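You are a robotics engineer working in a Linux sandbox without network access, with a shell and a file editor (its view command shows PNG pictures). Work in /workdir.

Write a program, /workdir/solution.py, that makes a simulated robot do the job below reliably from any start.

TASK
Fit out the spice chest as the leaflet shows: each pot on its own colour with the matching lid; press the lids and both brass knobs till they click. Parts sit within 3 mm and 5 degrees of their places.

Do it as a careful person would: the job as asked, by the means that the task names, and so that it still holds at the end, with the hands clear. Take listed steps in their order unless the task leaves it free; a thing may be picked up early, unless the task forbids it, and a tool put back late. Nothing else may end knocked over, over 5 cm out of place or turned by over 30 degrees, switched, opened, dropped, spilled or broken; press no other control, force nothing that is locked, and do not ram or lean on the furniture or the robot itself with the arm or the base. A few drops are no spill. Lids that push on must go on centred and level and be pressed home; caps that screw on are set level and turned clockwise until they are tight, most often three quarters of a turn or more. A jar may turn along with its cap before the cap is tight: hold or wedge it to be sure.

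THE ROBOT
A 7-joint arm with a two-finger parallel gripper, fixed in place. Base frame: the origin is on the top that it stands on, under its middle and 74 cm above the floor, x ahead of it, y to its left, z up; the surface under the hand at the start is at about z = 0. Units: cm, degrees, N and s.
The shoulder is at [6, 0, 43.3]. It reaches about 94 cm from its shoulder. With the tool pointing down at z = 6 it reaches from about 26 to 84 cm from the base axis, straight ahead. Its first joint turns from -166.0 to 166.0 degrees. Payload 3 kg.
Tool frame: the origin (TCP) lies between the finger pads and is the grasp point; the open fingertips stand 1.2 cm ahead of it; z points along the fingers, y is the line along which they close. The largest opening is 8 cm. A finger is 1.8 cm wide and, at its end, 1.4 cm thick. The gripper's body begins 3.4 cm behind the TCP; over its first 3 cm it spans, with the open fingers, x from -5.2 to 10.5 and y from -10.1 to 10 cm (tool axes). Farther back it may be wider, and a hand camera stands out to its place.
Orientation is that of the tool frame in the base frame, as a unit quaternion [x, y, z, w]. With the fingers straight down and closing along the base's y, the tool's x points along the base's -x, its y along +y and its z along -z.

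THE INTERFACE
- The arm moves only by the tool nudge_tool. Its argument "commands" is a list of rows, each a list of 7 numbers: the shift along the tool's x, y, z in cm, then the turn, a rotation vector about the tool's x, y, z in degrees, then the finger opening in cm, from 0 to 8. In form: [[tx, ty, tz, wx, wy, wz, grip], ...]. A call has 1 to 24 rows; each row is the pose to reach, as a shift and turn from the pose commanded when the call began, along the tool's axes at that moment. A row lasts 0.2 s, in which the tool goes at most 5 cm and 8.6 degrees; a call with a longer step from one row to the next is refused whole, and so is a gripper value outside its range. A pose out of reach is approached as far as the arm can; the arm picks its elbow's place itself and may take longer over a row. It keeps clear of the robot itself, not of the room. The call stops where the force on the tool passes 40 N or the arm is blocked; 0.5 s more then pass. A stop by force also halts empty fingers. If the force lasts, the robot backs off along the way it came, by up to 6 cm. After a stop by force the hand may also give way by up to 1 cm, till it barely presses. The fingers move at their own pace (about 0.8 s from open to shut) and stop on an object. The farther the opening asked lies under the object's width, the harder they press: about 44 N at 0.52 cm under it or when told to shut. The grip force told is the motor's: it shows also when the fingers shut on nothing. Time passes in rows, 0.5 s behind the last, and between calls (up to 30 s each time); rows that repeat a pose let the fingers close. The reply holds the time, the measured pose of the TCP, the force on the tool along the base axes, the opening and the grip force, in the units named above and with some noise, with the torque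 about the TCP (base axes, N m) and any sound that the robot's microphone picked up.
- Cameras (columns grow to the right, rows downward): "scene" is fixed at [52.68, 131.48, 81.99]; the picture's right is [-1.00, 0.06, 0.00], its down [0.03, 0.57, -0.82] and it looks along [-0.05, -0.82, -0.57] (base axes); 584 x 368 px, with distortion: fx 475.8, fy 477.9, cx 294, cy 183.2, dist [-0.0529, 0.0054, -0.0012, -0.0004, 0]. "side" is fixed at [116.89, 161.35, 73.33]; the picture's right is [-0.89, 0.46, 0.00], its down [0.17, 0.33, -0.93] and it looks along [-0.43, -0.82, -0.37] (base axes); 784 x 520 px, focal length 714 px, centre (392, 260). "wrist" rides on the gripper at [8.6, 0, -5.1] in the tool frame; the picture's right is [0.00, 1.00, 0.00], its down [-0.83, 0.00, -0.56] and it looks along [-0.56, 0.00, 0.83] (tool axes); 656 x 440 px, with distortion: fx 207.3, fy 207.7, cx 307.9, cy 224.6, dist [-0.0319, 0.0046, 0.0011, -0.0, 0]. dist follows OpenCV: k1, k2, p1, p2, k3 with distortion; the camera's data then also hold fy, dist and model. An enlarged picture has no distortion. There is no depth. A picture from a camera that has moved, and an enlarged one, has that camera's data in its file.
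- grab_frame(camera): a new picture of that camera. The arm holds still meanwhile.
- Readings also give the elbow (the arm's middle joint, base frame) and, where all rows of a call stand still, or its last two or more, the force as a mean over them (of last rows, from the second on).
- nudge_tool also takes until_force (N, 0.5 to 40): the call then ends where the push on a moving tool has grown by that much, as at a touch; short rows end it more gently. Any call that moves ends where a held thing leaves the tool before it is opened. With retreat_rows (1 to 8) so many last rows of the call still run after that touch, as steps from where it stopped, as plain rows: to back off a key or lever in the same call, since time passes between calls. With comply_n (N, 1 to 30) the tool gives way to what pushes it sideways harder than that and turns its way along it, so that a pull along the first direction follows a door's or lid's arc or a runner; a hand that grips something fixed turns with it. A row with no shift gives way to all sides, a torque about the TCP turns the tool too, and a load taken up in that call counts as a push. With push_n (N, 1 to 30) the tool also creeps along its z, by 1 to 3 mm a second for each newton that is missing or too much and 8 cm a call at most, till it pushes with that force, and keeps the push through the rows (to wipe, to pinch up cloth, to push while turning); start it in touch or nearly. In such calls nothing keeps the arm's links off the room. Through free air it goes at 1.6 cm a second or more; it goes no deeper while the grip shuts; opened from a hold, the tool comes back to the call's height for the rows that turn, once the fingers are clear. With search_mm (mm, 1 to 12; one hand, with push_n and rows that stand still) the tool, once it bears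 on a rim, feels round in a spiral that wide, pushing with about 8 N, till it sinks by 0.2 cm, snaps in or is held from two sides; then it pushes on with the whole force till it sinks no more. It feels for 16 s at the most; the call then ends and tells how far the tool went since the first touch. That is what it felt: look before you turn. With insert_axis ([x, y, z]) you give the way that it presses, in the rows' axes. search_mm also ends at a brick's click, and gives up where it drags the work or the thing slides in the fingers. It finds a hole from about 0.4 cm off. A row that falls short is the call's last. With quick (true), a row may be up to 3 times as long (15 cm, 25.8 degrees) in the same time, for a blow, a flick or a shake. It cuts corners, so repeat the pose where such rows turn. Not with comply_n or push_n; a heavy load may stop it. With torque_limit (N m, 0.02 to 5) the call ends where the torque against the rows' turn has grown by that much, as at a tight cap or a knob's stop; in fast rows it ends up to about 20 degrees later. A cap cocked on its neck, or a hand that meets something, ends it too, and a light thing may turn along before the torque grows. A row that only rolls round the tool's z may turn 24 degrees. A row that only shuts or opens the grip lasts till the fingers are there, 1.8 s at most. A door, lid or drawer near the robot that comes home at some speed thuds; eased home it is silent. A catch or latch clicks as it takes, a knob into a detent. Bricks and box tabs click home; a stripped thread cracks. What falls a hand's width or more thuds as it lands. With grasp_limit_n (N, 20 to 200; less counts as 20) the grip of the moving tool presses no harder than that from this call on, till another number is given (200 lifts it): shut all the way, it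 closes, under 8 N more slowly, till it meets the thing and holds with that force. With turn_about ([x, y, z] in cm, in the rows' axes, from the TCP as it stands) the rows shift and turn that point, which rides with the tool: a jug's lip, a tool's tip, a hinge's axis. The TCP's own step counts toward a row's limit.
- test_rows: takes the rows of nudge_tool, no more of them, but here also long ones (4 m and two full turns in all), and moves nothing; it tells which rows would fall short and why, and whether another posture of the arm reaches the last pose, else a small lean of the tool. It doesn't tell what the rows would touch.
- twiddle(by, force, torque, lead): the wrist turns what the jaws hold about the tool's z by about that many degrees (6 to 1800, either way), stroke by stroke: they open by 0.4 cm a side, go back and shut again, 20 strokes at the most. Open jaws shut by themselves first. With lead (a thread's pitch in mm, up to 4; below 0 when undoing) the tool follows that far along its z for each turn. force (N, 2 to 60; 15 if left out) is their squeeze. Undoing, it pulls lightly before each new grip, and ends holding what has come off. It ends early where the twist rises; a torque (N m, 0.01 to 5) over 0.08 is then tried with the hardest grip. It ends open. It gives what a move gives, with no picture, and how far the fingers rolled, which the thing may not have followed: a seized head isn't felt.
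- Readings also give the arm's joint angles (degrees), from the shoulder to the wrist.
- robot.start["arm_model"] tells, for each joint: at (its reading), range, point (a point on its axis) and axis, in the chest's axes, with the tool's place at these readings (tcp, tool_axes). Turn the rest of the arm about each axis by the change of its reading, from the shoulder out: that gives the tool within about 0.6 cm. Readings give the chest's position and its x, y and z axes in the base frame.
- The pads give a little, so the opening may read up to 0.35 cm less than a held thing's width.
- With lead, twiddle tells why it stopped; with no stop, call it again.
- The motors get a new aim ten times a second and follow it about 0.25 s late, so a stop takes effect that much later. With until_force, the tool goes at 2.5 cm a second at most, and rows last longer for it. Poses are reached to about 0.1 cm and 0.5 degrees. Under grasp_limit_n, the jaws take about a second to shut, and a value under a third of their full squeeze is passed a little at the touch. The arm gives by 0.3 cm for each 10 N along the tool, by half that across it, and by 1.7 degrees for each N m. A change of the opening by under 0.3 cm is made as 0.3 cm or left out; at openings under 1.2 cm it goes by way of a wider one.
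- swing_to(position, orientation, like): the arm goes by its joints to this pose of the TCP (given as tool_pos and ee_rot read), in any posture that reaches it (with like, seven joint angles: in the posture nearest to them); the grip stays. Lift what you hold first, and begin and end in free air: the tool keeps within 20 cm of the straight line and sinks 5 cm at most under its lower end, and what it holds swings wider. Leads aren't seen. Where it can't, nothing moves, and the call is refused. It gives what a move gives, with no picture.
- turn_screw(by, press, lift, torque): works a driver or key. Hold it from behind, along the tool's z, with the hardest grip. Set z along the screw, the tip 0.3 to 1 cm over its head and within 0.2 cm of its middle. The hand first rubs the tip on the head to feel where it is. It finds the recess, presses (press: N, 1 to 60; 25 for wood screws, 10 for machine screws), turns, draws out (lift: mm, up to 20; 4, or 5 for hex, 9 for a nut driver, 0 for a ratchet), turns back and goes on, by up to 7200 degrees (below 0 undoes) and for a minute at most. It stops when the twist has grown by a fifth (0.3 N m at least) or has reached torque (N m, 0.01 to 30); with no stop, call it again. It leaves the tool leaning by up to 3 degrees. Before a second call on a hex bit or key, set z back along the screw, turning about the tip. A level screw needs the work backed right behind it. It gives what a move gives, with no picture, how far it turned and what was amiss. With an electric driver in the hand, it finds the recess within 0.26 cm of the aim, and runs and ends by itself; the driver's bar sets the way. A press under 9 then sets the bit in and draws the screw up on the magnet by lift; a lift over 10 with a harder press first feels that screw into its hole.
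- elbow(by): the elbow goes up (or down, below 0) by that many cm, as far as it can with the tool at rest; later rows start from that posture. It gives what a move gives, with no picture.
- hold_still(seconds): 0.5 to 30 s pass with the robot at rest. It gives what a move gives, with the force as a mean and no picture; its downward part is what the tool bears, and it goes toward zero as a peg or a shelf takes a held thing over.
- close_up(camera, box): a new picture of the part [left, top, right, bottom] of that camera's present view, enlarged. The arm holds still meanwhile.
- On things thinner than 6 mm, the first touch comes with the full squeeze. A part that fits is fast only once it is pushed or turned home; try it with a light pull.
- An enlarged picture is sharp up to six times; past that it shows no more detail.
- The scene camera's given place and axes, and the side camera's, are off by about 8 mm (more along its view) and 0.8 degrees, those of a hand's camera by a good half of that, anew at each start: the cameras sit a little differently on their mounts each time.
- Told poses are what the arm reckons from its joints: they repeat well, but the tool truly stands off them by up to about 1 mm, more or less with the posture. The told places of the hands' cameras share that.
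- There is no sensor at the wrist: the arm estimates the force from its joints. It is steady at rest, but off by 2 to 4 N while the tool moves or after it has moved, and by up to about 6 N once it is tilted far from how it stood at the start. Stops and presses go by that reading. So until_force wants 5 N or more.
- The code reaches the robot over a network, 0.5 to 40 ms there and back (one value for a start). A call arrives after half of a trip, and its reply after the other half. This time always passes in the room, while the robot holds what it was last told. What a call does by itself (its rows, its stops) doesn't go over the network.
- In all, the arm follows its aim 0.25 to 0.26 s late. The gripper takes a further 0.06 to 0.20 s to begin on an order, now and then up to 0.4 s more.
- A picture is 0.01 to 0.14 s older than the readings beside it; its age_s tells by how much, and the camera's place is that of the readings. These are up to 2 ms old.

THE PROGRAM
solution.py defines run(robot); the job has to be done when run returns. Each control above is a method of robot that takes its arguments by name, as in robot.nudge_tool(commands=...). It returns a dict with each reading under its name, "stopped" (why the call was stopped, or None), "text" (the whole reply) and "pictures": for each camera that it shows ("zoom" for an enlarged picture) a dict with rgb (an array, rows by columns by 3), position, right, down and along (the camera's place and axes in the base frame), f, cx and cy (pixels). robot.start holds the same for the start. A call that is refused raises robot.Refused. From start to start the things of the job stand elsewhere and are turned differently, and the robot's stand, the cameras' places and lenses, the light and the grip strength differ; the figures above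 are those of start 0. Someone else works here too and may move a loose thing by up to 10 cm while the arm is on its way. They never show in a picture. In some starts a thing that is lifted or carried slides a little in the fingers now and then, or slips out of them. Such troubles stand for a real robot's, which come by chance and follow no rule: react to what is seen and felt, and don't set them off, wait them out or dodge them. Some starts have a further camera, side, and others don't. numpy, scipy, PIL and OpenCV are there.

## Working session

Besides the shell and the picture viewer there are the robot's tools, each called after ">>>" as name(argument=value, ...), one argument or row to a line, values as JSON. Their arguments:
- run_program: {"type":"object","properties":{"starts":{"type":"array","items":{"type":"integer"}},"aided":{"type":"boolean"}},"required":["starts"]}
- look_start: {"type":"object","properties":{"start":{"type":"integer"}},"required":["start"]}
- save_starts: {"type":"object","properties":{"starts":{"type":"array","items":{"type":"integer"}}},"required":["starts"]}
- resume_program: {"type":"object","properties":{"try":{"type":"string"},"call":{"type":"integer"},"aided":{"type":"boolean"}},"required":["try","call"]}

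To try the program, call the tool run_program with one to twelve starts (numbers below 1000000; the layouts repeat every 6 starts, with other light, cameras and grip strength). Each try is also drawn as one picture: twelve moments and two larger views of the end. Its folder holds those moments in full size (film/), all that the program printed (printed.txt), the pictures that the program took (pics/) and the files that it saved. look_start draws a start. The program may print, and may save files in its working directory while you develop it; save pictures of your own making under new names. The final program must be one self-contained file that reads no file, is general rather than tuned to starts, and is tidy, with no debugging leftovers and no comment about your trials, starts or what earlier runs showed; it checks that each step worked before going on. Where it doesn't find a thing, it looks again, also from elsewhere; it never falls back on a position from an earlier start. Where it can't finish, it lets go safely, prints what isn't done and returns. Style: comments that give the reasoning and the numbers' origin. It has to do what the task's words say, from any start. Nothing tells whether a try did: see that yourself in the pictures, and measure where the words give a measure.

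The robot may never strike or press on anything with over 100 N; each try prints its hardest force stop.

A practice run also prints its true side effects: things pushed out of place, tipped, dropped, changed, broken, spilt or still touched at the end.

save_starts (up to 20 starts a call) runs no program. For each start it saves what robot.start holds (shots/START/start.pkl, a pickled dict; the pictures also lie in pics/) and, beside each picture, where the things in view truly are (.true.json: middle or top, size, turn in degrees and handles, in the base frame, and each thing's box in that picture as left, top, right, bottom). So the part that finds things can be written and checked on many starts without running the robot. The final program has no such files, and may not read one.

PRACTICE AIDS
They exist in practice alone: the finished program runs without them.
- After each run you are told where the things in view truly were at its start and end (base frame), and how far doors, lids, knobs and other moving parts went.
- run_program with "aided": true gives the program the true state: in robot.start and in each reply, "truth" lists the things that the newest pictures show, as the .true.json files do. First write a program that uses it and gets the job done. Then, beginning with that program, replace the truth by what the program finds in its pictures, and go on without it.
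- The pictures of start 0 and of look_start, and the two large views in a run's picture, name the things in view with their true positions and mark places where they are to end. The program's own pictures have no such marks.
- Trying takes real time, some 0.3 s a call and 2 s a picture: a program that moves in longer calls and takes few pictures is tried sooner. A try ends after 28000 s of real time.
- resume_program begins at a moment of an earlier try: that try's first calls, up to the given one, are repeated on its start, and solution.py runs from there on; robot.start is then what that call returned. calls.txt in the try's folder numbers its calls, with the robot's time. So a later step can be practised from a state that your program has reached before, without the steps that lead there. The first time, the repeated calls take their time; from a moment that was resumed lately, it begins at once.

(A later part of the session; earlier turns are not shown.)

```bash
cd /workdir; cat src/d_scene.py
```

```text
# ------------------------------------------------------------------------------------- scene

# The leaflet's order of the colours, with each one's red, green and blue against a mid grey.
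COLOURS = {"brown": (0.85, 0.5, 0.35), "yellow": (1.6, 1.15, 0.2), "red": (1.4, 0.3, 0.25),
           "black": (0.35, 0.35, 0.35), "green": (0.4, 0.85, 0.35), "white": (1.7, 1.6, 1.5)}

FACES = {POT: ring(1.5, 3.0), LID: ring(1.6, 0.9)}      # where a pot's or lid's colour is read

# Where the survey looks from: bearing from the work, distance from the shoulder's axis, lean.
# Far out it keeps to the work's own bearing, since walls may stand to either side.
OUTLOOKS = [(0, 48, 22), (8, 73, 12), (-35, 38, 30), (-70, 38, 30), (25, 38, 30), (-4, 74, 8),
            (0, 36, 40), (20, 70, 15), (-45, 45, 15), (65, 38, 30)]
OUTLOOK_HEIGHT = 31                           # over the leaflet's top, which is at 27


def tint(rgb, grey=1.0):
    """Brightness and two measures of hue against a grey; a sheen shortens these, but keeps their direction."""
    red, green, blue = np.log(np.divide(rgb, grey) + 0.1)
    hue = np.array([red - green, (red + green) / 2 - blue])
    return np.r_[np.max([red, green, blue]), hue / (norm(hue) + 0.25)]


def name_colours(tints, colours):
    """The best way to give each tint another of the colours."""
    costs = [[norm(seen - tint(COLOURS[colour])) ** 2 for colour in colours] for seen in tints]
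    return [colours[column] for column in linear_sum_assignment(costs)[1]]


def read_tint(view, pose, face, grey, lightness=1.0):
    """The tint of a face against the grey round it, which takes out the light's strength and cast."""
    face, grey = (np.median(view.colours(apply(pose, edges[:, :3])), axis=0) for edges in (face, grey))
    return tint(face, (grey + 1) / lightness)


def sight_base(view, middle, span):
    """The pose that the base seems to have to a camera that may sit 2 cm off along its view."""
    found = best(fit(view, BASE, guess, FREE, 0.8)
                 for foot in (-1.8, -0.9, 0, 0.9, 1.8) for guess in guesses(view, BASE, middle, span, foot, 2))
    if found.score:
        found = fit(view, BASE, found.pose, FREE, 0.3)
    return found.pose if found.score > PLAIN and found.shown > 0.6 else None


class Scene:
    """Where the things are, and the ways of finding that out."""

    def __init__(self, arm):
        self.arm, self.camera = arm, Camera(arm)
        self.stand, self.leaflet = Thing(STAND, np.eye(4)), Thing(LEAFLET, name="leaflet")
        self.base, self.cover = Thing(BASE, name="base"), Thing(COVER, name="cover")
        self.dividers = [Thing(LONG, name="long divider"), Thing(SHORT, name="first short divider"),
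                         Thing(SHORT, name="second short divider")]
        self.pots = {colour: Thing(POT, name=f"{colour} pot") for colour in COLOURS}
        self.lids = {colour: Thing(LID, name=f"{colour} lid") for colour in COLOURS}
        self.knobs = [Thing(KNOB, name="first knob"), Thing(KNOB, name="second knob")]
        self.pins = [Thing(PIN, name="pin"), Thing(PIN, name="pin")]
        # Large things come first, so that their details aren't taken for small ones.
        self.parts = [self.cover, *self.dividers, *self.lids.values(), *self.pots.values(), *self.knobs]
        self.things = [self.stand, self.base, *self.pins, self.leaflet, *self.parts]
        self.fitted = self.base.riders = [*self.pins]
        self.bearing, self.spots, self.racks = 0.0, {}, []
        self.wall = self.table = None
        self.woods = []                       # the dividers' hues
        self.tints = {}                       # of the pots and lids that are found but not yet told apart

    def known(self, *but):
        return [thing for thing in self.things if thing.pose is not None and thing not in but]

    def missing(self):
        return [thing for thing in self.things if thing.pose is None]

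    def before(self, thing):
        """The things that may hide some of this one from the camera."""
        points, eye = thing.skin[::3], self.camera.eye
        return [other for other in self.known(thing) if other.shape.hides(other.pose, points, eye, 1.2).any()]

    def lose(self, thing):
        thing.lost_at, thing.pose = thing.middle, None
        self.tints.pop(thing, None)
        if thing in self.fitted:
            self.fitted.remove(thing)

    def lift(self, thing):
        """Notes that a thing leaves its place."""
        thing.fallen = False
        if thing in self.fitted:
            self.fitted.remove(thing)
        if not self.racks:                     # the rack is where the dividers stand till the first part is taken
            self.racks = [Thing(RACK, raised(divider.pose, -divider.pose[2, 3])) for divider in self.dividers]
            self.things += self.racks

    def inland(self, points):
        """How far points lie within the outline of all that stood on the table, where there surely is table."""
        return np.array([cv2.pointPolygonTest(self.table, point[:2].tolist(), True) for point in points])

    def free_spots(self, thing):
        """A few roomy spots of bare table, the best first."""
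        points = self.base.middle * (1, 1, 0) + around(50, 2)
        points = points[self.inland(points) > 0]
        room = np.min([self.inland(points) + 12] + [other.distance(points) for other in self.known(thing)], axis=0)
        # A leaning hand takes up some 16 cm, and the arm is most at ease 45 cm from its shoulder.
        merit = np.minimum(room, 16) - ((norm(points - self.arm.shoulder, axis=1) - 45) / 8) ** 2
        spots = []
        for index in np.argsort(-merit):
            if merit[index] > merit.max() - 7 and all(apart(spot, frame(points[index])) > 7 for spot in spots):
                spots.append(frame(points[index]))
        return spots[:5]

    # Looking about

    def overlook(self, bearing, distance, lean):
        """Rises straight up, swings to an outlook and takes a picture there."""
        arm, bearing = self.arm, np.clip(bearing, -110, 110)       # the stand's post is at 138
        if arm.pose[2, 3] < OUTLOOK_HEIGHT - 1:
            arm.move(raised(arm.aim, OUTLOOK_HEIGHT - arm.aim[2, 3]))
        pose = hand_pose(arm.shoulder + distance * toward(bearing) + OUTLOOK_HEIGHT * UP, bearing, lean)
        for _ in range(10):
            if self.wall and self.wall.distance(apply(pose, arm.hand.shape.skin)).min() < 0:
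                pose = frame(-3 * toward(bearing)) @ pose
        arm.swing(pose)
        return self.camera.look()

    def outlook_at(self, point, turn=0):
        """The outlook nearest to a point, or that many degrees round the shoulder from it."""
        away = (point - self.arm.shoulder)[:2]
        distance = np.clip(norm(away), 38, 73)
        return heading(away) + turn, distance, np.interp(distance, (38, 73), (30, 12))

    def outlooks(self):
        return [(self.bearing + turn, distance, lean) for turn, distance, lean in OUTLOOKS]

    def find_base(self):
        """A first sighting of the base; the search starts where the room's camera is aimed."""
        room = self.arm.robot.start["pictures"]["scene"]
        aim = room["position"] - room["along"] * room["position"][2] / room["along"][2]
        self.bearing = heading(aim - self.arm.shoulder)
        for outlook in self.outlooks():
            view = self.overlook(*outlook)
            pose = sight_base(view, view.eye, 28)
            if pose is not None:
                return view, pose
        raise Trouble("the base isn't to be seen")

    def calibrate(self):
        """Looks at the base from several sides. That shows how the camera sits, and the spots' colours."""
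        def add(view):
            pose = sight_base(view, self.base.middle, 3)
            if pose is not None:
                sightings.append((view, nearest(BASE, pose, self.base.pose)))
                self.base.pose = self.camera.calibrate(sightings)

        sightings = [self.find_base()]
        self.base.pose = self.camera.calibrate(sightings)
        middle = self.base.pose[:3, 3]
        self.bearing = heading(middle - self.arm.shoulder)
        for turn in (-18, 18):
            add(self.overlook(*self.outlook_at(middle, turn)))
        for turn, lean, height in ((0, 0, 16), (-80, 20, 19), (0, 34, 17), (80, 20, 19), (160, 10, 18)):
            self.arm.swing(hand_pose(middle + height * UP, self.bearing + turn, lean))
            add(self.camera.look(self.base.skin))
        if len(sightings) < 7:
            raise Trouble("the base isn't where it was")
        tints = [np.median([read_tint(view, pose, ring(1.3, FLOOR, *spot), ring(2.3, FLOOR, *spot), 1.2)
                            for view, pose in sightings], axis=0) for spot in SPOTS]
        self.spots = dict(zip(name_colours(tints, list(COLOURS)), SPOTS))
        for pin, side in zip(self.pins, SIDES):
            pin.pose = self.base.pose @ upright(side * PIN_X, 0, WALL_TOP + TAB)

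    # Finding things

    def has_room(self, thing, pose, gap):
        """Whether a thing at that pose would keep this far from all others."""
        points = apply(pose, [*thing.shape.skin, *(solid.pose[:3, 3] for solid in thing.shape.solids)])
        return all(other.distance(points).min() > gap for other in self.known(thing, *thing.riders)
                   if apart(pose, other.pose) < thing.shape.radius + other.shape.radius + 6)

    def enter(self, thing, pose, view):
        thing.pose, thing.lead = pose, 0.02
        if thing.shape in FACES:
            self.tints[thing] = read_tint(view, pose, FACES[thing.shape], ring(4.5, 0))
        if thing.shape in DIVIDERS and not thing.fallen:
            self.woods.append(np.median(hues(view.colours(apply(pose, line((-6, 0, 2.4), (6, 0, 2.4))[:, :3]))), axis=0))
        if thing is self.leaflet:
            self.wall = Thing(WALL, pose)
            self.things.append(self.wall)

    def search(self, view, shape):
        """Finds missing things of one shape that stand in a picture; each is proved in an enlarged one."""
        foot = RACK_FLOOR if shape in DIVIDERS else 0
        reach, least_shown = (1.5, 0.4) if shape is LEAFLET else (0.5, 0.7)
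        fits = [fit(view, shape, guess, STANDING, reach, self.known())
                for guess in guesses(view, shape, view.eye, 34, foot, 20, self.known())]
        for pose, score, shown in sorted(fits, key=lambda found: -found.score):
            wanted = [thing for thing in self.missing() if thing.shape is shape]
            if wanted and score > 0.3 and shown > least_shown and self.has_room(wanted[0], pose, -0.15):
                points = apply(pose, shape.skin)
                close = self.look_for(shape, points) if wanted[0].fallen else self.camera.look(points)
                found = fit(close, shape, pose, others=self.known())
                if found.score > PLAIN:
                    self.enter(wanted[0], found.pose, close)

    def see_fallen(self, view, thing):
        """Fits a thing that may lie any way up. Most parts look much alike when turned over, so earlier looks count too."""
        shape, others = thing.shape, self.before(thing)
        same = fit_tumbled(view, shape, thing.pose, others)
        turned = fit_tumbled(view, shape, shape.turned_over(same.pose), others)
        same = best([same, fit_tumbled(view, shape, shape.turned_over(turned.pose), others)])
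        lead = 0.7 * thing.lead + 0.01 + same.score - turned.score
        thing.lead, free = abs(lead), same if lead > 0 else turned
        free = free._replace(pose=shape.spun_level(free.pose))
        in_rack = any(rack.distance([thing.middle * (1, 1, 0)])[0] < 0.5 for rack in self.racks)
        resting = fit_resting(view, shape, free.pose, RACK_FLOOR * in_rack, others)
        log('   same v%d %.2f turned %.2f lead %.2f' % (view.n, same.score, turned.score, lead), 'free', Q(shape, free.pose), 'rest', Q(shape, resting.pose), '%.2f' % resting.score)
        lowest = shape.lowest(free.pose)
        borne = lowest > -1 and (lowest < 0.4 or not self.has_room(thing, free.pose, 1.2))
        return free if borne and free.score > resting.score + 0.05 else resting

    def look_for(self, shape, points):
        """An enlarged picture in which the known things lend a lost one no edges."""
        view = self.camera.look(points)
        if shape in DIVIDERS:
            view.keep_to(np.median(self.woods, axis=0))
        view.ignore([thing for thing in self.known() if thing in self.dividers or shape not in DIVIDERS])
        return view

    def prove_fallen(self, shape, pose):
        """Fits a fallen shape anew in a picture of its own."""
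        thing = Thing(shape, pose)
        found = discounted(self.see_fallen(self.look_for(shape, thing.skin), thing))
        log('FALLEN', Q(shape, found.pose), 's%.2f v%.2f' % found[1:])
        return found if self.has_room(thing, found.pose, -1.5) else best([])

    def search_fallen(self, shape, middle):
        """The best fit of a shape that lies any way up within 9 cm of a point, on the table or on other things."""
        spots = np.array([middle + shift + floor * UP for shift in around(6, 5.7) for floor in (0, 2.5, 5, 7.5)])
        gaps = [spots[:, 2]] + [thing.distance(spots) for thing in self.known(self.stand, self.leaflet)]
        view = self.look_for(shape, middle + ring(6 + 0.7 * shape.radius, 3)[:, :3])
        found = best(discounted(fit(view, shape, pose, TUMBLED, 0.6, self.before(Thing(shape, pose))))
                     for pose in fallen_guesses(view, shape, spots[np.min(gaps, axis=0) < 2.4], 3.3))
        return self.prove_fallen(shape, found.pose) if found.score > 0.35 else found

    def recover(self, thing):
        """Looks for a thing round where it was lost, then everywhere. A find has to hold from a second outlook."""
        thing.fallen, middle = True, thing.lost_at * (1, 1, 0)
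        for outlook in [self.outlook_at(middle, turn) for turn in (0, -20, 20)] + self.outlooks():
            view, found = self.overlook(*outlook), best([])
            self.review(view)
            for place in middle + around(30 if thing.shape.period else 120, 15):       # only round things roll far
                if found.score < SURE and norm((place - view.eye)[:2]) < 28 and view.shows(place[None])[0]:
                    found = best([found, self.search_fallen(thing.shape, place)])
            if found.score > FAINT:
                self.overlook(*max((self.outlook_at(found.pose[:3, 3], turn) for turn in (-8, 8)),
                                   key=lambda other: abs(other[0] - outlook[0])))
                found = self.prove_fallen(thing.shape, found.pose)
            if found.score > PLAIN:
                self.enter(thing, found.pose, self.camera.look(apply(found.pose, thing.shape.skin)))
                return

    def tell_apart(self, kind):
        """Pots and lids are entered as they come; comparing them all tells best which is which."""
        colours = [colour for colour, thing in kind.items() if thing.pose is None or thing in self.tints]
        found = [(self.tints.pop(thing), thing.pose, thing.fallen) for thing in kind.values() if thing in self.tints]
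        for colour in colours:
            kind[colour].pose = None
        for colour, (_, pose, fallen) in zip(name_colours([row[0] for row in found], colours) if found else (), found):
            kind[colour].pose, kind[colour].fallen = pose, fallen

    def survey(self):
        """Looks for all that is missing, from one outlook after another."""
        for thing in self.missing():
            if thing.fallen:
                self.recover(thing)
        for outlook in 2 * self.outlooks():
            if self.missing():
                view = self.overlook(*outlook)
                self.review(view)
                for shape in dict.fromkeys(thing.shape for thing in self.missing()):
                    self.search(view, shape)
        for thing in self.missing():
            if thing.lost_at is not None and not thing.fallen:     # it may have been knocked over
                self.recover(thing)
        self.tell_apart(self.pots)
        self.tell_apart(self.lids)
        if self.missing():
            raise Missing(f"the {self.missing()[0].name} isn't to be seen")
        if self.table is None:
            points = np.vstack([(0, 0, 0)] + [thing.skin for thing in self.known(self.stand, self.wall)])
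            self.table = cv2.convexHull(points[:, :2].astype(np.float32))

    # Keeping track

    def locate(self, thing, give=STANDING):
        """Corrects a thing's pose from a new picture. False if that ought to show it there, but doesn't."""
        view = self.camera.look(thing.skin)
        if thing.fallen:
            found = self.see_fallen(view, thing)
        else:
            found = best_fit(view, thing.shape, thing.pose, give, 0.8, self.before(thing))
        if found.score > FAINT:
            thing.shift_to(found.pose)
        return found.score > FAINT or found.shown <= HIDDEN

    def review(self, view):
        """Strikes out the loose parts that a picture ought to show but doesn't."""
        for thing in self.known(*self.fitted):
            if thing in self.parts and apart(thing.pose, view.camera) < 30:
                found = fit(view, thing.shape, thing.pose, others=self.before(thing))
                if found.shown > 0.8 and found.score < FAINT and not self.locate(thing):
                    self.lose(thing)

    def confirm(self, thing):
        """Makes sure that a thing stands level in the chest, and notes exactly where."""
        if not self.locate(thing):
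            thing.fallen = True
            self.lose(thing)
            raise Trouble(f"the {thing.name} doesn't sit in its place")

    def inspect(self):
        """Looks from above where the chest stands now, and whether its pots and lids still sit in it."""
        top = self.cover if self.cover in self.fitted else self.base
        view = self.overlook(*self.outlook_at(top.middle))
        found = best(fit(view, top.shape, guess, reach=0.8)
                     for guess in [top.pose, *guesses(view, top.shape, top.middle, 14, top.pose[2, 3], 3)])
        self.base.shift_to(nearest(top.shape, found.pose, top.pose) @ inverse(top.pose) @ self.base.pose)
        if not self.locate(top):
            raise Trouble("the chest isn't where it was")
        closed = [pot for lid in self.lids.values() for pot in lid.riders]
        for thing in [thing for thing in self.fitted if thing.shape in FACES and thing not in closed and top is self.base]:
            self.confirm(thing)
```

```bash
cd /workdir; cat src/e_job.py
```

```text
# ---------------------------------------------------------------------------------- handling

class Handling(NamedTuple):
    """How a kind of part is taken and put in."""
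    opening: float      # of the fingers round it
    tips: float         # the fingertips' height over the part's foot
    ledges: tuple       # the heights over its seat at which it can catch on something
    tight: float        # the height over its seat below which it has to be pushed
    slack: float        # how exactly it has to be lined up
    leans: tuple        # the hand's leans that may be used


LEANS = (0, -3, -10, 10, -20, 20, -28, 28, 35, 42, 48, 54)
HANDLING = {
    LONG: Handling(2.0, 1.8, (2.2,), 0.45, 0.04, (0,)),
    SHORT: Handling(2.0, 1.8, (3.2, 2.2, 1.6), 0.45, 0.04, (0,)),
    POT: Handling(6.0, 3.6, (3.2,), 0.45, 0.07, LEANS),
    LID: Handling(3.0, 1.05, (0.6,), 0.45, 0.05, LEANS),
    COVER: Handling(3.8, 5.7, (4.3, 1.8), 0.45, 0.08, (0, 10, -10)),
    KNOB: Handling(3.2, 0.75, (PIN_HEIGHT,), 0.9, 0.05, LEANS),
}

# Where a fallen part can be pinched: the pads' x and z on it, their line's turn about x, its width there.
PINCHES = {POT: [(0, z, 0, 4.8) for z in (0.5, 1.8, 3.2, 4.5)] + [(0, 2.5, 90, 5.0)],
           LID: [(0, 0.75, 0, 4.9), (0, 1.9, 0, 1.6)], KNOB: [(0, 1.2, 0, 1.8), (0, 0.87, 90, 1.75)], COVER: [(0, 6.6, 0, 2.2)],
           LONG: [(1.5 * x, *across) for x in range(-6, 7)
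                  for across in ((2.3, 0, 0.5), (0.9, 0, 0.5), (1.6, 90, 3.2), (1.6, 77, 3.2), (1.6, 103, 3.2))]}
PINCHES[SHORT] = [pinch for pinch in PINCHES[LONG] if abs(pinch[0]) < SHORT.radius]
# How a part may be let go on its way back to upright: pitch, roll and a cost for what is then left to do.
# From the small angles it tips upright by itself. A divider that lies flat has to be stood on end first.
RESTS = {POT: [(0, 0, 0), (15, 0, 3), (25, 0, 8), (90, 0, 40), (115, 0, 45)],
         LID: [(0, 0, 0), (20, 0, 1), (40, 0, 2), (55, 0, 4), (66, 0, 10), (146, 0, 80)],
         LONG: [(0, 0, 0), (90, 0, 40), (-90, 0, 40), (0, 90, 80), (0, -90, 80)], COVER: [(0, 0, 0)]}
RESTS[SHORT], RESTS[KNOB] = RESTS[LONG], RESTS[POT]

NUDGES = [(0, 0), (2, 0), (-2, 0), (0, 2), (0, -2), (3, 3), (-3, -3), (3, -3), (-3, 3), (6, 0), (-6, 0)]
AWKWARD = 8.0           # a saving in cost that is worth setting a thing down and taking it anew
TOUCH = 9.0             # the force reading is off by up to 6 N
STAND_OFF = 7.0         # from this far back the hand camera has the grasp point in mid picture
BACK = frame((0, 0, -STAND_OFF))


class Plan(NamedTuple):
    """A way of carrying a thing."""
    cost: float = np.inf
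    grasp: np.ndarray = None        # the tool's pose on the thing
    hold: np.ndarray = None         # the thing's pose in the tool once the fingers have closed
    opening: float = 0.0
    watched: bool = True            # whether the camera can tell how it sits in the fingers
    seat: np.ndarray = None


def cheapest(plans):
    return min(plans, key=lambda plan: plan.cost, default=Plan())


def turns(shape, step=15):
    """The turns after which a shape looks the same."""
    return [upright(0, 0, 0, turn) for turn in range(0, 360, shape.period or step)]


def off_table(tool, opening):
    """The tool's pose, raised as far as needed to keep the fingertips just off the table."""
    tips = apply(tool, [(0.9 * x, (opening / 2 + 1.4) * y, 1.2) for x in SIDES for y in SIDES])
    return raised(tool, max(0, 0.16 - tips[:, 2].min()))


def is_handy(tool):
    """Whether the hand leans by 72 degrees at most, and by 45 at most where it rolls or dips the camera's side."""
    return tool[2, 2] < -0.3 and tool[2, 0] > -0.71 and abs(tool[2, 1]) < 0.71


def fits_between(thing, tool, opening, width):
    """Whether the open hand is clear of a thing, and both pads bear on it once they have closed to its width."""
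    pads = ([(x, side * (width / 2 - 0.3), z) for x in (-0.7, 0, 0.7) for z in spaced(-0.4, 1.1, 0.3)] for side in SIDES)
    return (all(thing.distance(apply(tool, pad)).min() < 0 for pad in pads)
            and thing.distance(apply(tool, hand_shape(round(opening, 1)).skin)).min() > 0.25)


class Planner:
    """Chooses how to take a thing and how to turn it, so that the hand has room at both ends of the way."""

    def __init__(self, scene):
        self.scene, self.arm = scene, scene.arm
        self.failed = []                      # tool poses at which the hand couldn't get round a thing

    def crowding(self, thing, tool, opening):
        """How hemmed in the hand is by other things; infinite where it is too near one. The table is known best."""
        skin = hand_shape(round(opening, 1)).skin
        points, margins = apply(tool, skin), np.where(skin[:, 2] > -3.3, 0.15, 0.45)      # the fingers', the body's
        gaps = np.array([2 * points[:, 2]] + [other.distance(points) for other in self.scene.known(thing, *thing.riders)
                                              if apart(other.pose, tool) < other.shape.radius + 16])
        return ((margins / gaps).max(axis=1) ** 2).sum() if gaps.min() > 0.15 else np.inf

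    def effort(self, thing, tool, opening):
        """The cost of working on a thing with the hand there, and of drawing back from it."""
        crowding = self.crowding(thing, tool, opening)
        if np.isinf(crowding) or np.isinf(self.crowding(thing, tool @ BACK, opening)):
            return np.inf
        failures = sum(norm((tool @ BACK - other @ BACK)[:, 3]) < 0.3 for other in self.failed)
        eye = (tool @ self.scene.camera.mount)[:3, 3]
        blind = any(other.shape.hides(other.pose, [tool[:3, 3]], eye, 0) for other in self.scene.known(thing)
                    if apart(other.pose, tool) < other.shape.radius + 9)
        return 4 * crowding + 10 * (blind + failures) + max(self.arm.strain(tool), self.arm.strain(tool @ BACK))

    def aimed(self, thing, plan, seats):
        """The plan, ending at the best of these seats."""
        costs = [self.effort(thing, off_table(seat @ inverse(plan.hold), plan.opening), plan.opening) for seat in seats]
        return cheapest(plan._replace(cost=plan.cost + cost, seat=seat) for cost, seat in zip(costs, seats))

    def grasps(self, thing, lean, cost):
        """The ways of taking an upright thing with that lean."""
        how = HANDLING[thing.shape]
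        sin, cos = np.sin(np.radians(lean)), np.cos(np.radians(lean))
        # The pads' middle (0.3 past the TCP) lies on the part's axis, their lowest corner at `tips`.
        tool, rolls = hand_pose((0.3 * sin, 0, how.tips + 1.2 * cos + 0.9 * abs(sin)), 0, lean), (0,)
        if thing.shape in DIVIDERS:
            # With its end just past the camera, a divider shows exactly where that end is. Next
            # to the leaflet the hand rolls away, and the divider leans over in its rack.
            tool[0, 3] = self.scene.camera.mount[0, 3] + 0.5 - thing.shape.radius
            rolls = (0, -4, 4, -7, 7, -10, 10)
        for turn in turns(thing.shape):
            for roll in rolls:
                grasp = frame(turn=(roll, 0, 0)) @ turn @ tool
                effort = self.effort(thing, thing.pose @ grasp, how.opening)
                yield Plan(cost + abs(roll) / 4 + effort, grasp, inverse(turn @ tool), how.opening)

    def carry(self, thing, seat):
        """The best plan that brings an upright thing to a seat."""
        plan, seats = Plan(), [seat @ turn for turn in turns(thing.shape)]
        for lean in HANDLING[thing.shape].leans:
            cost = max(lean / 12, -lean / 5)               # leaning back, the camera sees things too flatly
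            taking = cheapest(self.grasps(thing, lean, cost) if cost + 0.5 < plan.cost else ())
            if taking.cost < plan.cost:
                plan = cheapest([plan, self.aimed(thing, taking, seats)])
        return plan

    def stop_over(self, thing, seat):
        """A free spot on which to take a thing anew, if no grasp suits both its place and its seat."""
        direct = self.carry(thing, seat).cost
        for spot in self.scene.free_spots(thing) if direct > AWKWARD else ():
            legs = self.carry(thing, spot), self.carry(Thing(thing.shape, spot), seat)
            if max(leg.cost for leg in legs) + AWKWARD < direct and self.scene.has_room(thing, spot, 2):
                return spot
        return None

    def put_aside(self, thing):
        """The best plan that brings an upright thing to a free spot elsewhere."""
        return cheapest(self.carry(thing, spot) for spot in self.scene.free_spots(thing)
                        if apart(spot, thing.pose) > 8 and self.scene.has_room(thing, spot, 2))

    def pinches(self, thing):
        """The ways of taking a thing that lies any way up."""
        shape = thing.shape
        for (x, z, roll, width), spin in product(PINCHES[shape], range(0, 180, shape.period or 15)):
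            pads, opening = thing.pose @ upright(0, 0, 0, spin) @ frame((x, 0, z), (roll, 0, 0)), width + 1.3
            for side, angle in product((0, 180), range(0, 360, 6)) if not (spin and roll) else ():
                tool = off_table(pads @ upright(0, 0, 0, side) @ frame(turn=(0, angle, 0)) @ frame(-0.3 * UP), opening)
                if is_handy(tool) and fits_between(thing, tool, opening, width):
                    # Held askew or off its middle, a thing may turn in the fingers; a rolled hand is awkward.
                    cost = abs(wrap(roll, 90)) / 4 + np.hypot(x / 2, z - shape.height / 2) + 10 * abs(tool[2, 1])
                    yield Plan(cost, inverse(thing.pose) @ tool, inverse(tool) @ thing.pose, opening, False)

    def parkings(self, thing, rest):
        """Seats on the bare table for a thing that is tipped as at this pose."""
        shape = thing.shape
        rest = frame((*-shape.middle(rest)[:2], -shape.lowest(rest))) @ rest
        seats = [spot @ upright(0, 0, 0, yaw) @ rest for spot in self.scene.free_spots(thing) for yaw in range(0, 360, 30)]
        seats = [seat for seat in seats if self.scene.has_room(thing, seat, 2)]
        # Should it roll or topple, that is along its y axis, and there has to be table.
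        seats = [seat for seat in seats if tilt_of(rest) > 80
                 and self.scene.inland(apply(seat, [(0, -10, 0), (0, 10, 0)])).min() > -3] or seats
        # What is left lying will be taken anew from the side of its top, so the hand needs room there.
        return [seat for seat in seats if tilt_of(rest) > 80
                and self.effort(thing, hand_pose(shape.middle(seat) + 1.5 * UP, heading(seat[:, 2]), 52), 6) < AWKWARD] or seats

    def turn_up(self, thing):
        """The best plan that turns a fallen thing upright, or as far that way as the hand can lean."""
        takings, plan = sorted(self.pinches(thing), key=lambda taking: taking.cost), Plan()
        for pitch, roll, left in RESTS[thing.shape]:
            rest = thing.shape.lying(pitch, roll)
            seats = self.parkings(thing, rest) if left < plan.cost else ()
            for taking in takings:
                cost = left + taking.cost
                if cost + 1 < plan.cost and is_handy(rest @ taking.grasp):
                    cost += self.effort(thing, thing.pose @ taking.grasp, taking.opening)
                    if cost + 1 < plan.cost:
                        plan = cheapest([plan, self.aimed(thing, taking._replace(cost=cost), seats)])
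        return plan


class Hand:
    """Takes things, carries them and puts them down, watching what it holds."""

    def __init__(self, scene, planner):
        self.scene, self.planner, self.arm = scene, planner, scene.arm
        self.load = self.plan = None
        self.hold = self.firm = None          # the load's pose in the tool: as last seen, and since it last slid

    def holds(self):
        return self.load is not None and self.arm.opening > 0.25      # half the thinnest part

    def travel(self, goal):
        """Swings the hand to a pose by the lowest way that passes well clear of everything."""
        arm, carried = self.arm, []
        if self.load:
            self.load.shift_to(arm.pose @ self.hold)
            carried = [self.load, *self.load.riders]
        things = self.scene.known(*carried)
        skin = np.vstack([arm.hand.shape.skin[::3], *(apply(inverse(arm.pose), thing.skin[::2]) for thing in carried)])

        def gaps(joints):
            points = apply(arm.forward(joints)[0], skin)
            lowest = points[:, 2].min()
            return np.array([lowest] + [thing.distance(points).min() if top + 3 > lowest else 3
                                        for thing, top in zip(things, tops)])

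        def over(pose, level):
            """A posture above a pose; near the stand it lies farther out, where the arm is folded less tightly."""
            pose = raised(pose, max(0, level - pose[2, 3]))
            outward = toward(heading(pose[:3, 3] - arm.shoulder))
            postures = (arm.posture(frame(out * outward) @ pose) for out in range(0, 20, 3))
            return next((joints for joints in postures if joints is not None and joints[3] < 158), None)

        last, tops = arm.posture(goal), [thing.skin[:, 2].max() for thing in things]
        if last is None:
            raise Trouble("it is out of reach")
        # Where the way begins or ends close to something, it only must not come much closer.
        margins = np.minimum(2.0, 0.7 * np.minimum(gaps(arm.joints), gaps(last)) - 0.1)
        for level in (0, *range(10, 40, 3)):
            way = [arm.joints, *(over(pose, level) for pose in (arm.pose, goal) if pose[2, 3] < level), last]
            if all(joints is not None for joints in way) and all(
                    (gaps(joints) > margins).all() for leg in zip(way, way[1:]) for joints in np.linspace(*leg, 25)):
                log('   way', level)
                if all(arm.swing(arm.forward(joints)[0], joints) for joints in way[1:-1]) and arm.swing(goal, last):
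                    return
                raise Trouble("the arm was stopped on its way")
        raise Trouble("there is no clear way")

    def close_in(self, thing, goal):
        """Goes from the stand-off to the grasp. Comes back if it is stopped, or the thing isn't between the fingers."""
        arm, thought = self.arm, thing.pose
        if arm.can_reach(goal):
            arm.move(goal @ frame((0, 0, -3.5)), goal, pace=0.5, until_force=12)
            if is_near(arm.pose, goal) and self.scene.locate(thing, NEARLY_STANDING) and is_near(thought, thing.pose):
                return True
            arm.move(goal @ BACK)
        self.planner.failed.append(goal)
        return False

    def reach_for(self, thing, make_plan):
        """Brings the open fingers round a thing, and returns the plan by which it did."""
        scene, tilt = self.scene, tilt_of(thing.pose)
        for _ in range(4):
            plan = make_plan()
            if np.isinf(plan.cost):
                raise Cramped("there is no room for the hand")
            log('PLAN', thing.name, P(thing.pose), '%.1f' % plan.cost, P(plan.seat), P(plan.seat @ inverse(plan.hold)), P(thing.pose @ plan.grasp))
            self.arm.set_grip(plan.opening)
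            self.travel(thing.pose @ plan.grasp @ BACK)
            # Someone may have moved it, or its neighbours, since it was last seen.
            thought = thing.pose
            scene.review(scene.camera.look())
            if not scene.missing() and not scene.locate(thing):
                scene.lose(thing)
            if scene.missing() or abs(tilt_of(thing.pose) - tilt) > 8:
                raise Trouble("things aren't as they were last seen")
            if is_near(thought, thing.pose) and self.close_in(thing, off_table(thing.pose @ plan.grasp, plan.opening)):
                return plan
        raise Trouble("the fingers can't get round it")

    def take(self, thing, make_plan):
        arm = self.arm
        self.plan = self.reach_for(thing, make_plan)
        self.load, self.hold, self.firm = thing, self.plan.hold, self.plan.hold
        self.scene.lift(thing)
        arm.set_grip(0)
        if not self.holds():
            self.planner.failed.append(arm.aim)
        self.see_hold()
        if thing.shape in DIVIDERS:            # still standing, it shows what later looks are compared with
            self.firm = self.hold
        # Low things may stand under the stand's plate, so they leave the way the hand came.
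        arm.move(arm.aim @ BACK if thing.middle[2] < 1.4 else raised(arm.aim, STAND_OFF), pace=1.5)
        self.check_hold()

    def see_hold(self):
        """Looks how the load sits in the fingers, and tells whether it has slid."""
        thing, tool, camera = self.load, self.arm.pose, self.scene.camera
        if not self.holds():
            raise Trouble("it slipped out of the fingers")
        thing.shift_to(tool @ self.firm)
        if not self.plan.watched:
            return False
        if thing.shape in DIVIDERS:
            pose, slid = fit_held_divider(camera.look, thing.shape, thing.pose, camera.eye)
        else:
            pose, slid = fit_held(camera.look(thing.skin), thing.shape, thing.pose, self.scene.before(thing))
            self.firm = inverse(tool) @ pose if slid else self.firm
        thing.shift_to(pose)
        self.hold = inverse(tool) @ pose
        log('HOLD', offset(np.eye(4), self.hold @ inverse(self.plan.hold)), P(pose))
        return slid

    def check_hold(self):
        """Makes sure that the load can still be put in. How a divider has slid can't be told exactly."""
        thing, plan = self.load, self.plan
        if self.see_hold() and (thing.shape in DIVIDERS
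                                or np.isinf(self.planner.effort(thing, plan.seat @ inverse(self.hold), plan.opening))):
            raise Trouble("it has slid in the fingers")

    def bring_over(self, anchor):
        """Carries the load to above its seat, and looks where the base is, and the pot or pin if one takes it."""
        scene = self.scene
        over = raised(self.plan.seat, HANDLING[self.load.shape].ledges[0]) @ inverse(self.hold)
        self.travel(over @ BACK)
        self.check_hold()
        if not scene.locate(scene.base, NEARLY_LEVEL):
            raise Trouble("the base isn't where it was")
        if anchor in scene.pins:
            scene.locate(anchor)               # brass on brass may not show; then it goes by the base
        elif anchor:
            scene.confirm(anchor)
        self.arm.move(raised(over, self.arm.aim[2, 3] - over[2, 3]))

    def line_up(self, seat, height):
        """Brings the load, as it is seen in the fingers, upright to that height over its seat."""
        thing = self.load
        seat = nearest(thing.shape, seat, thing.pose)
        foot = thing.shape.skin[thing.shape.skin[:, 2] < 0.1]
        for _ in range(4):
            self.arm.settle(raised(seat, height) @ inverse(self.hold))
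            self.check_hold()
            miss = norm((apply(seat, foot) - apply(thing.pose, foot))[:, :2], axis=1).max()
            log('MISS %.3f' % miss, offset(thing.pose, seat))
            if miss < HANDLING[thing.shape].slack and tilt_of(thing.pose) < 1.5:
                break

    def height_over(self, seat):
        """How far the load's highest-standing part still is from its seat."""
        return (self.load.skin[:, 2] - self.load.shape.skin[:, 2]).max() - seat[2, 3]

    def feel_down(self, depth):
        """Goes down by that much, or till it touches."""
        arm, goal = self.arm, raised(self.arm.aim, -depth)
        # A stop takes 0.3 s and a touch grows by 10 N a millimetre, so the last stretch goes slowly.
        if depth < 0.9 or arm.move(raised(goal, 0.7), pace=0.2, until_force=TOUCH):
            arm.move(goal, pace=0.07, until_force=TOUCH)

    def lower(self, seat, height):
        """Lowers the load to that height over the seat, and returns the height at which it stops."""
        self.feel_down(self.load.pose[2, 3] - seat[2, 3] - height)
        self.see_hold()
        log('LEDGE', '%.1f %.2f' % (height, self.height_over(seat) - height))
        return self.height_over(seat)

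    def sink(self, seat):
        """Lowers the load past each ledge. Where it catches, it is lifted and offered again a little aside."""
        how = HANDLING[self.load.shape]
        ahead, self.arm.clicked = how.ledges, False
        for x, y in NUDGES:
            self.line_up(seat @ upright(x * how.slack, y * how.slack), ahead[0] + 0.3)
            passed = all(self.lower(seat, ledge - 0.4) < ledge - 0.15 for ledge in ahead)
            if self.arm.clicked or passed and self.lower(seat, -0.2) < how.tight:
                return
            ahead = [ledge for ledge in how.ledges if ledge < self.height_over(seat) + 0.3] or how.ledges[-1:]
            self.arm.move(raised(self.arm.aim, ahead[0] + 0.7 - self.height_over(seat)), pace=0.5)
        raise Trouble("it won't go in")

    def press_on(self, seat):
        """Sets the load on and pushes it down, harder each time. Tells whether it clicked; a push fit takes up to 25 N."""
        arm = self.arm
        for _ in range(3):
            self.sink(seat)
            for force in (16, 28, 36):
                if not arm.clicked:
                    # The arm gives by 0.3 cm for each 10 N, and eases off by itself after a stop.
                    arm.move(raised(arm.aim, -0.5 - 0.03 * force), pace=0.07, until_force=force)
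            if arm.clicked:
                break
        return arm.clicked

    def let_go(self):
        arm = self.arm
        if self.holds():
            if arm.force[2] > TOUCH:           # else the hand would spring down as the fingers open
                arm.move(raised(arm.aim, arm.force[2] / 150), pace=0.05)
            arm.set_grip(self.plan.opening)
        self.load = None
        arm.move(arm.aim @ BACK)

    def set_down(self):
        """Sets the load on the table at the plan's seat, by touch, so it doesn't matter how it hangs."""
        arm, thing, plan = self.arm, self.load, self.plan
        self.travel(raised(off_table(plan.seat @ inverse(plan.hold), plan.opening), STAND_OFF))
        height = STAND_OFF
        # The long divider stands on end only within 1.4 degrees of plumb, so that is trued up by eye.
        for height in (3, 1.5) if thing.shape in DIVIDERS and abs(plan.seat[2, 0]) > 0.9 else ():
            thing.shift_to(arm.pose @ self.hold)
            found = fit_tumbled(self.scene.camera.look(thing.skin), thing.shape, thing.pose, ())
            log('PLUMB', Q(thing.shape, found.pose), '%.2f' % found.score, offset(plan.seat, found.pose))
            if found.score > PLAIN and norm(offset(thing.pose, found.pose)[3:]) < 20:
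                self.hold = inverse(arm.pose) @ found.pose
            arm.settle(raised(plan.seat, height) @ inverse(self.hold))
        self.feel_down(height + 0.4)
        if not self.holds():
            raise Trouble("it slipped out of the fingers")
        self.let_go()
        thing.shift_to(plan.seat)
        thing.fallen, thing.lead = True, 0.06
        if not self.scene.locate(thing):
            self.scene.lose(thing)

    def free(self):
        """After a trouble: rises, and sets down what it still holds."""
        arm, thing = self.arm, self.load
        if thing:
            thing.shift_to(arm.pose @ self.hold)
            arm.move(raised(arm.aim, STAND_OFF * (arm.pose[2, 3] < 20)), pace=1.0)
            if self.holds():
                plan = self.planner.aimed(thing, self.plan._replace(cost=0), self.planner.parkings(thing, self.plan.seat))
                if np.isinf(plan.cost):
                    raise Trouble("there is nowhere to set it down")
                self.plan = plan
                self.set_down()
            else:
                self.load, thing.fallen = None, True
                self.scene.lose(thing)
```

```bash
cd /workdir; cat src/f_job.py; cat dev/wrap.py; cat dev/x22.py
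```

```text
# --------------------------------------------------------------------------------------- job

class Job:
    """Works through the leaflet, always at the first step that isn't done."""

    def __init__(self, robot):
        self.troubles = (Trouble, robot.Refused)
        self.scene = Scene(Arm(robot))
        self.planner = Planner(self.scene)
        self.hand = Hand(self.scene, self.planner)
        scene = self.scene
        self.order = [*scene.dividers, *scene.pots.values(), *scene.lids.values(), scene.cover, *scene.knobs]
        self.homes = {}                       # each part's pose on the base
        # What each lid and knob has yet to be pressed onto.
        self.unpressed = dict(zip([*scene.lids.values(), *scene.knobs], [*scene.pots.values(), *scene.pins]))
        self.silent = []                      # those that were pressed, but gave no click
        self.seatings = Counter()
        self.shaken = False                   # whether there was a trouble since the chest was last looked over

    def prepare(self):
        scene = self.scene
        scene.calibrate()
        homes = [upright(0, 0, FLOOR)] + [upright(side * PITCH / 2, 0, FLOOR, 90) for side in SIDES]
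        homes += [upright(*scene.spots[colour], z) for z in (FLOOR, FLOOR + POT_HEIGHT - PLUG) for colour in COLOURS]
        homes += [upright(0, 0, WALL_TOP)] + [upright(side * PIN_X, 0, WALL_TOP + TAB) for side in SIDES]
        self.homes = dict(zip(self.order, homes))
        log('CAL', offset(np.eye(4), scene.camera.error), P(scene.base.pose))

    def seat(self, thing):
        """Where a part goes; a lid or knob follows its pot or pin."""
        seat = self.scene.base.pose @ self.homes[thing]
        if thing in self.unpressed:
            seat[:2, 3] = self.unpressed[thing].pose[:2, 3]
        return seat

    def is_in(self, thing):
        return thing in self.scene.fitted and thing not in self.unpressed

    def is_off(self, thing, allowed):
        """Whether a pot, open or under its lid, stands off its spot. Slots and pins leave the other parts no such play."""
        return thing.shape in (POT, LID) and apart(thing.pose, self.seat(thing)) > allowed

    def next_part(self):
        """Of the 3 mm allowed, 0.8 are kept for the camera's error. A pot is centred anew three times at most."""
        return next((thing for thing in self.order
                     if not self.is_in(thing) or self.is_off(thing, 0.22) and self.seatings[thing] < 4), None)

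    def put_in(self, thing):
        hand, scene, anchor = self.hand, self.scene, self.unpressed.get(thing)
        hand.take(thing, lambda: self.planner.carry(thing, self.seat(thing)))
        hand.bring_over(anchor)
        seat = self.seat(thing)
        if not anchor:
            hand.sink(seat)
        elif not hand.press_on(seat):
            log('NOTE no click')
            self.silent.append(thing)
        hand.let_go()
        thing.shift_to(seat)
        scene.confirm(thing)
        scene.fitted.append(thing)
        self.seatings[thing] += 1
        self.unpressed.pop(thing, None)
        log('SEATED', thing.name, offset(self.seat(thing), thing.pose))
        if anchor in self.order:               # from now on a pot goes with its lid
            self.order.remove(anchor)
            thing.riders = [anchor]

    def advance(self, thing):
        """Brings a part one step nearer to its place."""
        hand, planner = self.hand, self.planner
        self.scene.survey()
        if tilt_of(thing.pose) > 4:
            hand.take(thing, lambda: planner.turn_up(thing))
            hand.set_down()
        elif thing not in self.scene.fitted and (spot := planner.stop_over(thing, self.seat(thing))) is not None:
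            hand.take(thing, lambda: planner.carry(thing, spot))
            hand.set_down()
        else:
            self.put_in(thing)
            if self.next_part() is self.scene.cover:       # a last look at what the cover will shut in
                self.scene.inspect()

    def make_room(self, thing):
        """Puts the nearest loose part that stands within a hand's breadth aside. Tells whether there was one."""
        gaps = {other: other.distance(thing.skin).min() for other in self.order
                if other is not thing and other not in self.scene.fitted and tilt_of(other.pose) < 4}
        for other in sorted(gaps, key=gaps.get):
            if gaps[other] < 9 and np.isfinite(self.planner.put_aside(other).cost):
                self.hand.take(other, lambda: self.planner.put_aside(other))
                self.hand.set_down()
                return True
        return False

    def work(self):
        """Goes on till all is done, or one part has taken a dozen goes."""
        goes = Counter()
        while (thing := self.next_part()) and goes[thing] < 12:
            try:
                if self.shaken and self.homes:
                    self.hand.free()
                    self.scene.inspect()
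                    self.shaken = False
                    continue
                if not self.homes:
                    self.prepare()
                try:
                    self.advance(thing)
                except Cramped:
                    log('CRAMPED', thing.name)
                    if not self.make_room(thing):
                        raise
            except self.troubles as trouble:
                log('TROUBLE', thing.name, trouble, P(self.hand.arm.pose), self.hand.arm.opening)
                print(f"{thing.name}: {trouble}")
                self.shaken = True
            goes[thing] += 1

    def leave(self):
        """Lowers whatever is still held onto what is under it, and takes the hand away."""
        hand, arm = self.hand, self.hand.arm
        if hand.holds():
            hand.feel_down(arm.pose[2, 3])
            hand.let_go()
        arm.move(raised(arm.aim, max(0, 22 - arm.pose[2, 3])))

    def report(self):
        undone = [thing.name for thing in self.order if not self.is_in(thing) or self.is_off(thing, 0.3)]
        undone += [f"{thing.name} (no click)" for thing in self.silent]
        print("Not done: " + ", ".join(undone) if undone else "The spice chest is fitted out.")


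def run(robot):
    job = Job(robot)
    try:
        job.work()
    except Missing as missing:
        print(missing)
    job.leave()
    job.report()

# ======== dev wrapper
import pickle, time, traceback, os
np.set_printoptions(precision=2, suppress=True, linewidth=220)
def log(*a):
    if a[0] in('TROUBLE','CRAMPED'): _dump()
    with open('log.txt','a') as f: print(*a,file=f)
def P(p):
    if p is None: return 'None'
    if p[2,2]<0: return '(%.2f %.2f %.2f y%.1f l%.1f)'%(*p[:3,3],wrap(yaw_of(p)),np.degrees(np.arcsin(np.clip(p[2,0],-1,1))))
    return '(%.2f %.2f %.2f y%.2f t%.1f)'%(*p[:3,3],wrap(yaw_of(p)),tilt_of(p))
def Q(s,p):
    if p is None: return 'None'
    a=p[:3,0] if s.period else p[:3,2]
    return '(%.1f %.1f %.1f h%.0f e%.0f t%.0f)'%(*s.middle(p),heading(a),np.degrees(np.arcsin(np.clip(a[2],-1,1))),tilt_of(p))
_ji=Job.__init__
def _jinit(self,r):
    global _J; _J=self; _ji(self,r)
Job.__init__=_jinit
def _dump():
    S=_J.scene; pickle.dump(dict(things=[(t.name,_nm(t.shape),t.pose,t.fallen,t in S.fitted) for t in S.things],table=S.table,woods=S.woods,error=S.camera.error,failed=_J.planner.failed,joints=S.arm.joints,pose=S.arm.pose,opening=S.arm.opening),open('state%d.pkl'%_R.n,'wb'))
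def _nm(s): return next((k for k,v in globals().items() if v is s),'?')
_V=[]; _F=[]
_vi=View.__init__
def _vinit(self,picture,camera,hand):
    _vi(self,picture,camera,hand); self.n=len(_V)
    _V.append(dict({k:v for k,v in picture.items() if k!='rgb'},png=cv2.imencode('.png',picture['rgb'])[1],camera=camera,tool=hand.pose,opening=_R.op))
View.__init__=_vinit
def _wrapfit(_fit):
  def fit(view,shape,pose,*a,**k):
    r=_fit(view,shape,pose,*a,**k)
    who=[f.name for f in traceback.extract_stack(limit=4)][:-1]; who=[w for w in who if w[0]!='<'][-1]
    if who=='best': who=[f.name for f in traceback.extract_stack(limit=6)[:-1] if f.name[0]!='<'][-2]
    if who=='best_fit' or who=='fit_held' and _fit.__name__=='fit' or who in('fit_tumbled','search_fallen'): return r
    kk=dict(zip(('give','reach','others','pivot'),a),**k); kk['others']=[(_nm(o.shape),o.pose) for o in kk.get('others',())]
    _F.append((view.n,_nm(shape),pose,kk,tuple(r),who))
    if not(who in('fit_held','fit_held_divider','fit_resting') or who in('search','sight_base') and (view.dist.any() or who=='sight_base') or who=='review' and (r[1]>.45 or r[2]<.8)): log('   fit v%d'%view.n,who,_nm(shape),P(r[0]),'s%.2f v%.2f'%r[1:],'d',offset(pose,r[0]))
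    return r
  return fit
fit=_wrapfit(fit); best_fit=_wrapfit(best_fit)
_ft=fit_tumbled
def fit_tumbled(view,shape,pose,others):
    r=_ft(view,shape,pose,others); _F.append((view.n,_nm(shape),pose,dict(others=[(_nm(o.shape),o.pose) for o in others]),tuple(r),'tumbled')); return r
class _Rob:
    def __init__(s,r): s.r=r; s.start=r.start; s.Refused=r.Refused; s.op=8; s.n=0
    def __getattr__(s,name):
        def f(**k):
            s.n+=1
            try: r=getattr(s.r,name)(**k)
            except s.Refused as e: log('  #%d REFUSED'%s.n,name,e); raise
            if 'tool_pos' in r and name not in('grab_frame','close_up'):
                s.op=r['opening']; p=frame(r['tool_pos'],Rotation.from_quat(r['ee_rot']).as_rotvec(degrees=True))
                ex={a:b for a,b in r.items() if not a.startswith(('joints allow','mean ','stop')) and a not in('stopped','text','time_s','tool_pos','ee_rot','force','moment','opening','gripper_force','joint angles','elbow','chest position','chest axes','pictures','truth')}
                log('  #%d'%s.n,name[:5],len(k.get('commands',())),{a:b for a,b in k.items() if a not in('commands','position','orientation','like')} or '',P(p),'F',r['force'],'M',r['moment'],'op',r['opening'],r['gripper_force'],'t',r['time_s'],np.round(r['joint angles']).astype(int) if name=='swing_to' else '',(r['stopped'] or '').replace('stopped in ','').replace('the force on the tool changed by as much','touch')[:44],ex or '')
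                with open('texts.txt','a') as g: print('#%d'%s.n,r['text'],file=g)
            elif name=='test_rows': log('  #%d test'%s.n,r['text'][:150])
            return r
        return f
_run=run
def run(robot):
    global _R
    _R=_Rob(robot); t=time.time()
    try: _run(_R)
    except Exception: log(traceback.format_exc()); print(traceback.format_exc().splitlines()[-1])
    log('real %.0f cpu %.0f views %d'%(time.time()-t,time.process_time(),len(_V)))
    for i in range(0,len(_V),20): pickle.dump(_V[i:i+20],open('views%03d.pkl'%i,'wb'))
    pickle.dump(_F,open('fits.pkl','wb'))
_print=print; _seen=set()
def print(*a,**k):
    if k or a not in _seen: _print(*a,**k)
    if not k: _seen.add(a)
RATE={'divider':.8,'pot':.5,'lid':.4,'cover':.5,'knob':.6}
def _run(robot):
    job=Job(robot); S,H,A=job.scene,job.hand,job.scene.arm
    rng=np.random.default_rng(int(time.time()*1e6)%1000000)
    todo={t:max(0,rng.uniform(-.7,1)) for t in job.order if rng.random()<RATE[t.name.split()[-1]]}
    swing=A.swing; dropped={}
    def sw(pose,joints=None):
        th=H.load
        if th in todo and joints is not None:
            f=todo.pop(th); j=A.joints+f*(joints-A.joints)
            if f: swing(A.forward(j)[0],j)
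            for _ in range(50):
                g=frame(A.aim[:3,3],rng.uniform(0,8 if th is S.cover else 25 if th.shape.period else 50)*toward(rng.uniform(0,360)))@frame(-A.aim[:3,3])@A.aim
                if job.planner.crowding(th,g,5)<.3 and A.strain(g)<3 and S.has_room(th,g@H.hold,.5): A.move(g); break
            A.set_grip(H.plan.opening); log('DROP',th.name,'f%.2f'%f,P(A.pose@H.hold),'#%d'%robot.n); A.set_grip(0); dropped[th]=robot.n
            return False
        return swing(pose,joints)
    A.swing=sw
    for _ in range(6):
        try: job.work(); res='STUCK'
        except Missing as e: res='MISSING '+str(e)
        th=job.next_part()
        if th is None: break
        log('RESULT',th.name,res,P(th.pose),'#%d'%robot.n)
        job.leave(); H.load=None; job.shaken=False
        for t in {th,*S.missing()}:
            gone=[t]+[l for l,p in job.unpressed.items() if p is t]+(S.knobs if t is S.cover else [])
            job.order=[o for o in job.order if o not in gone]
            if t in S.parts: S.parts.remove(t)
            if t.pose is None:
                S.things.remove(t)
                for k in (S.pots,S.lids):
                    for c in [c for c in k if k[c] is t]: del k[c]
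    log('SUMMARY',[(t.name,t in S.fitted) for t in dropped])
    job.leave()
def print(*a,**k):
    if k: _print(*a,**k)
```

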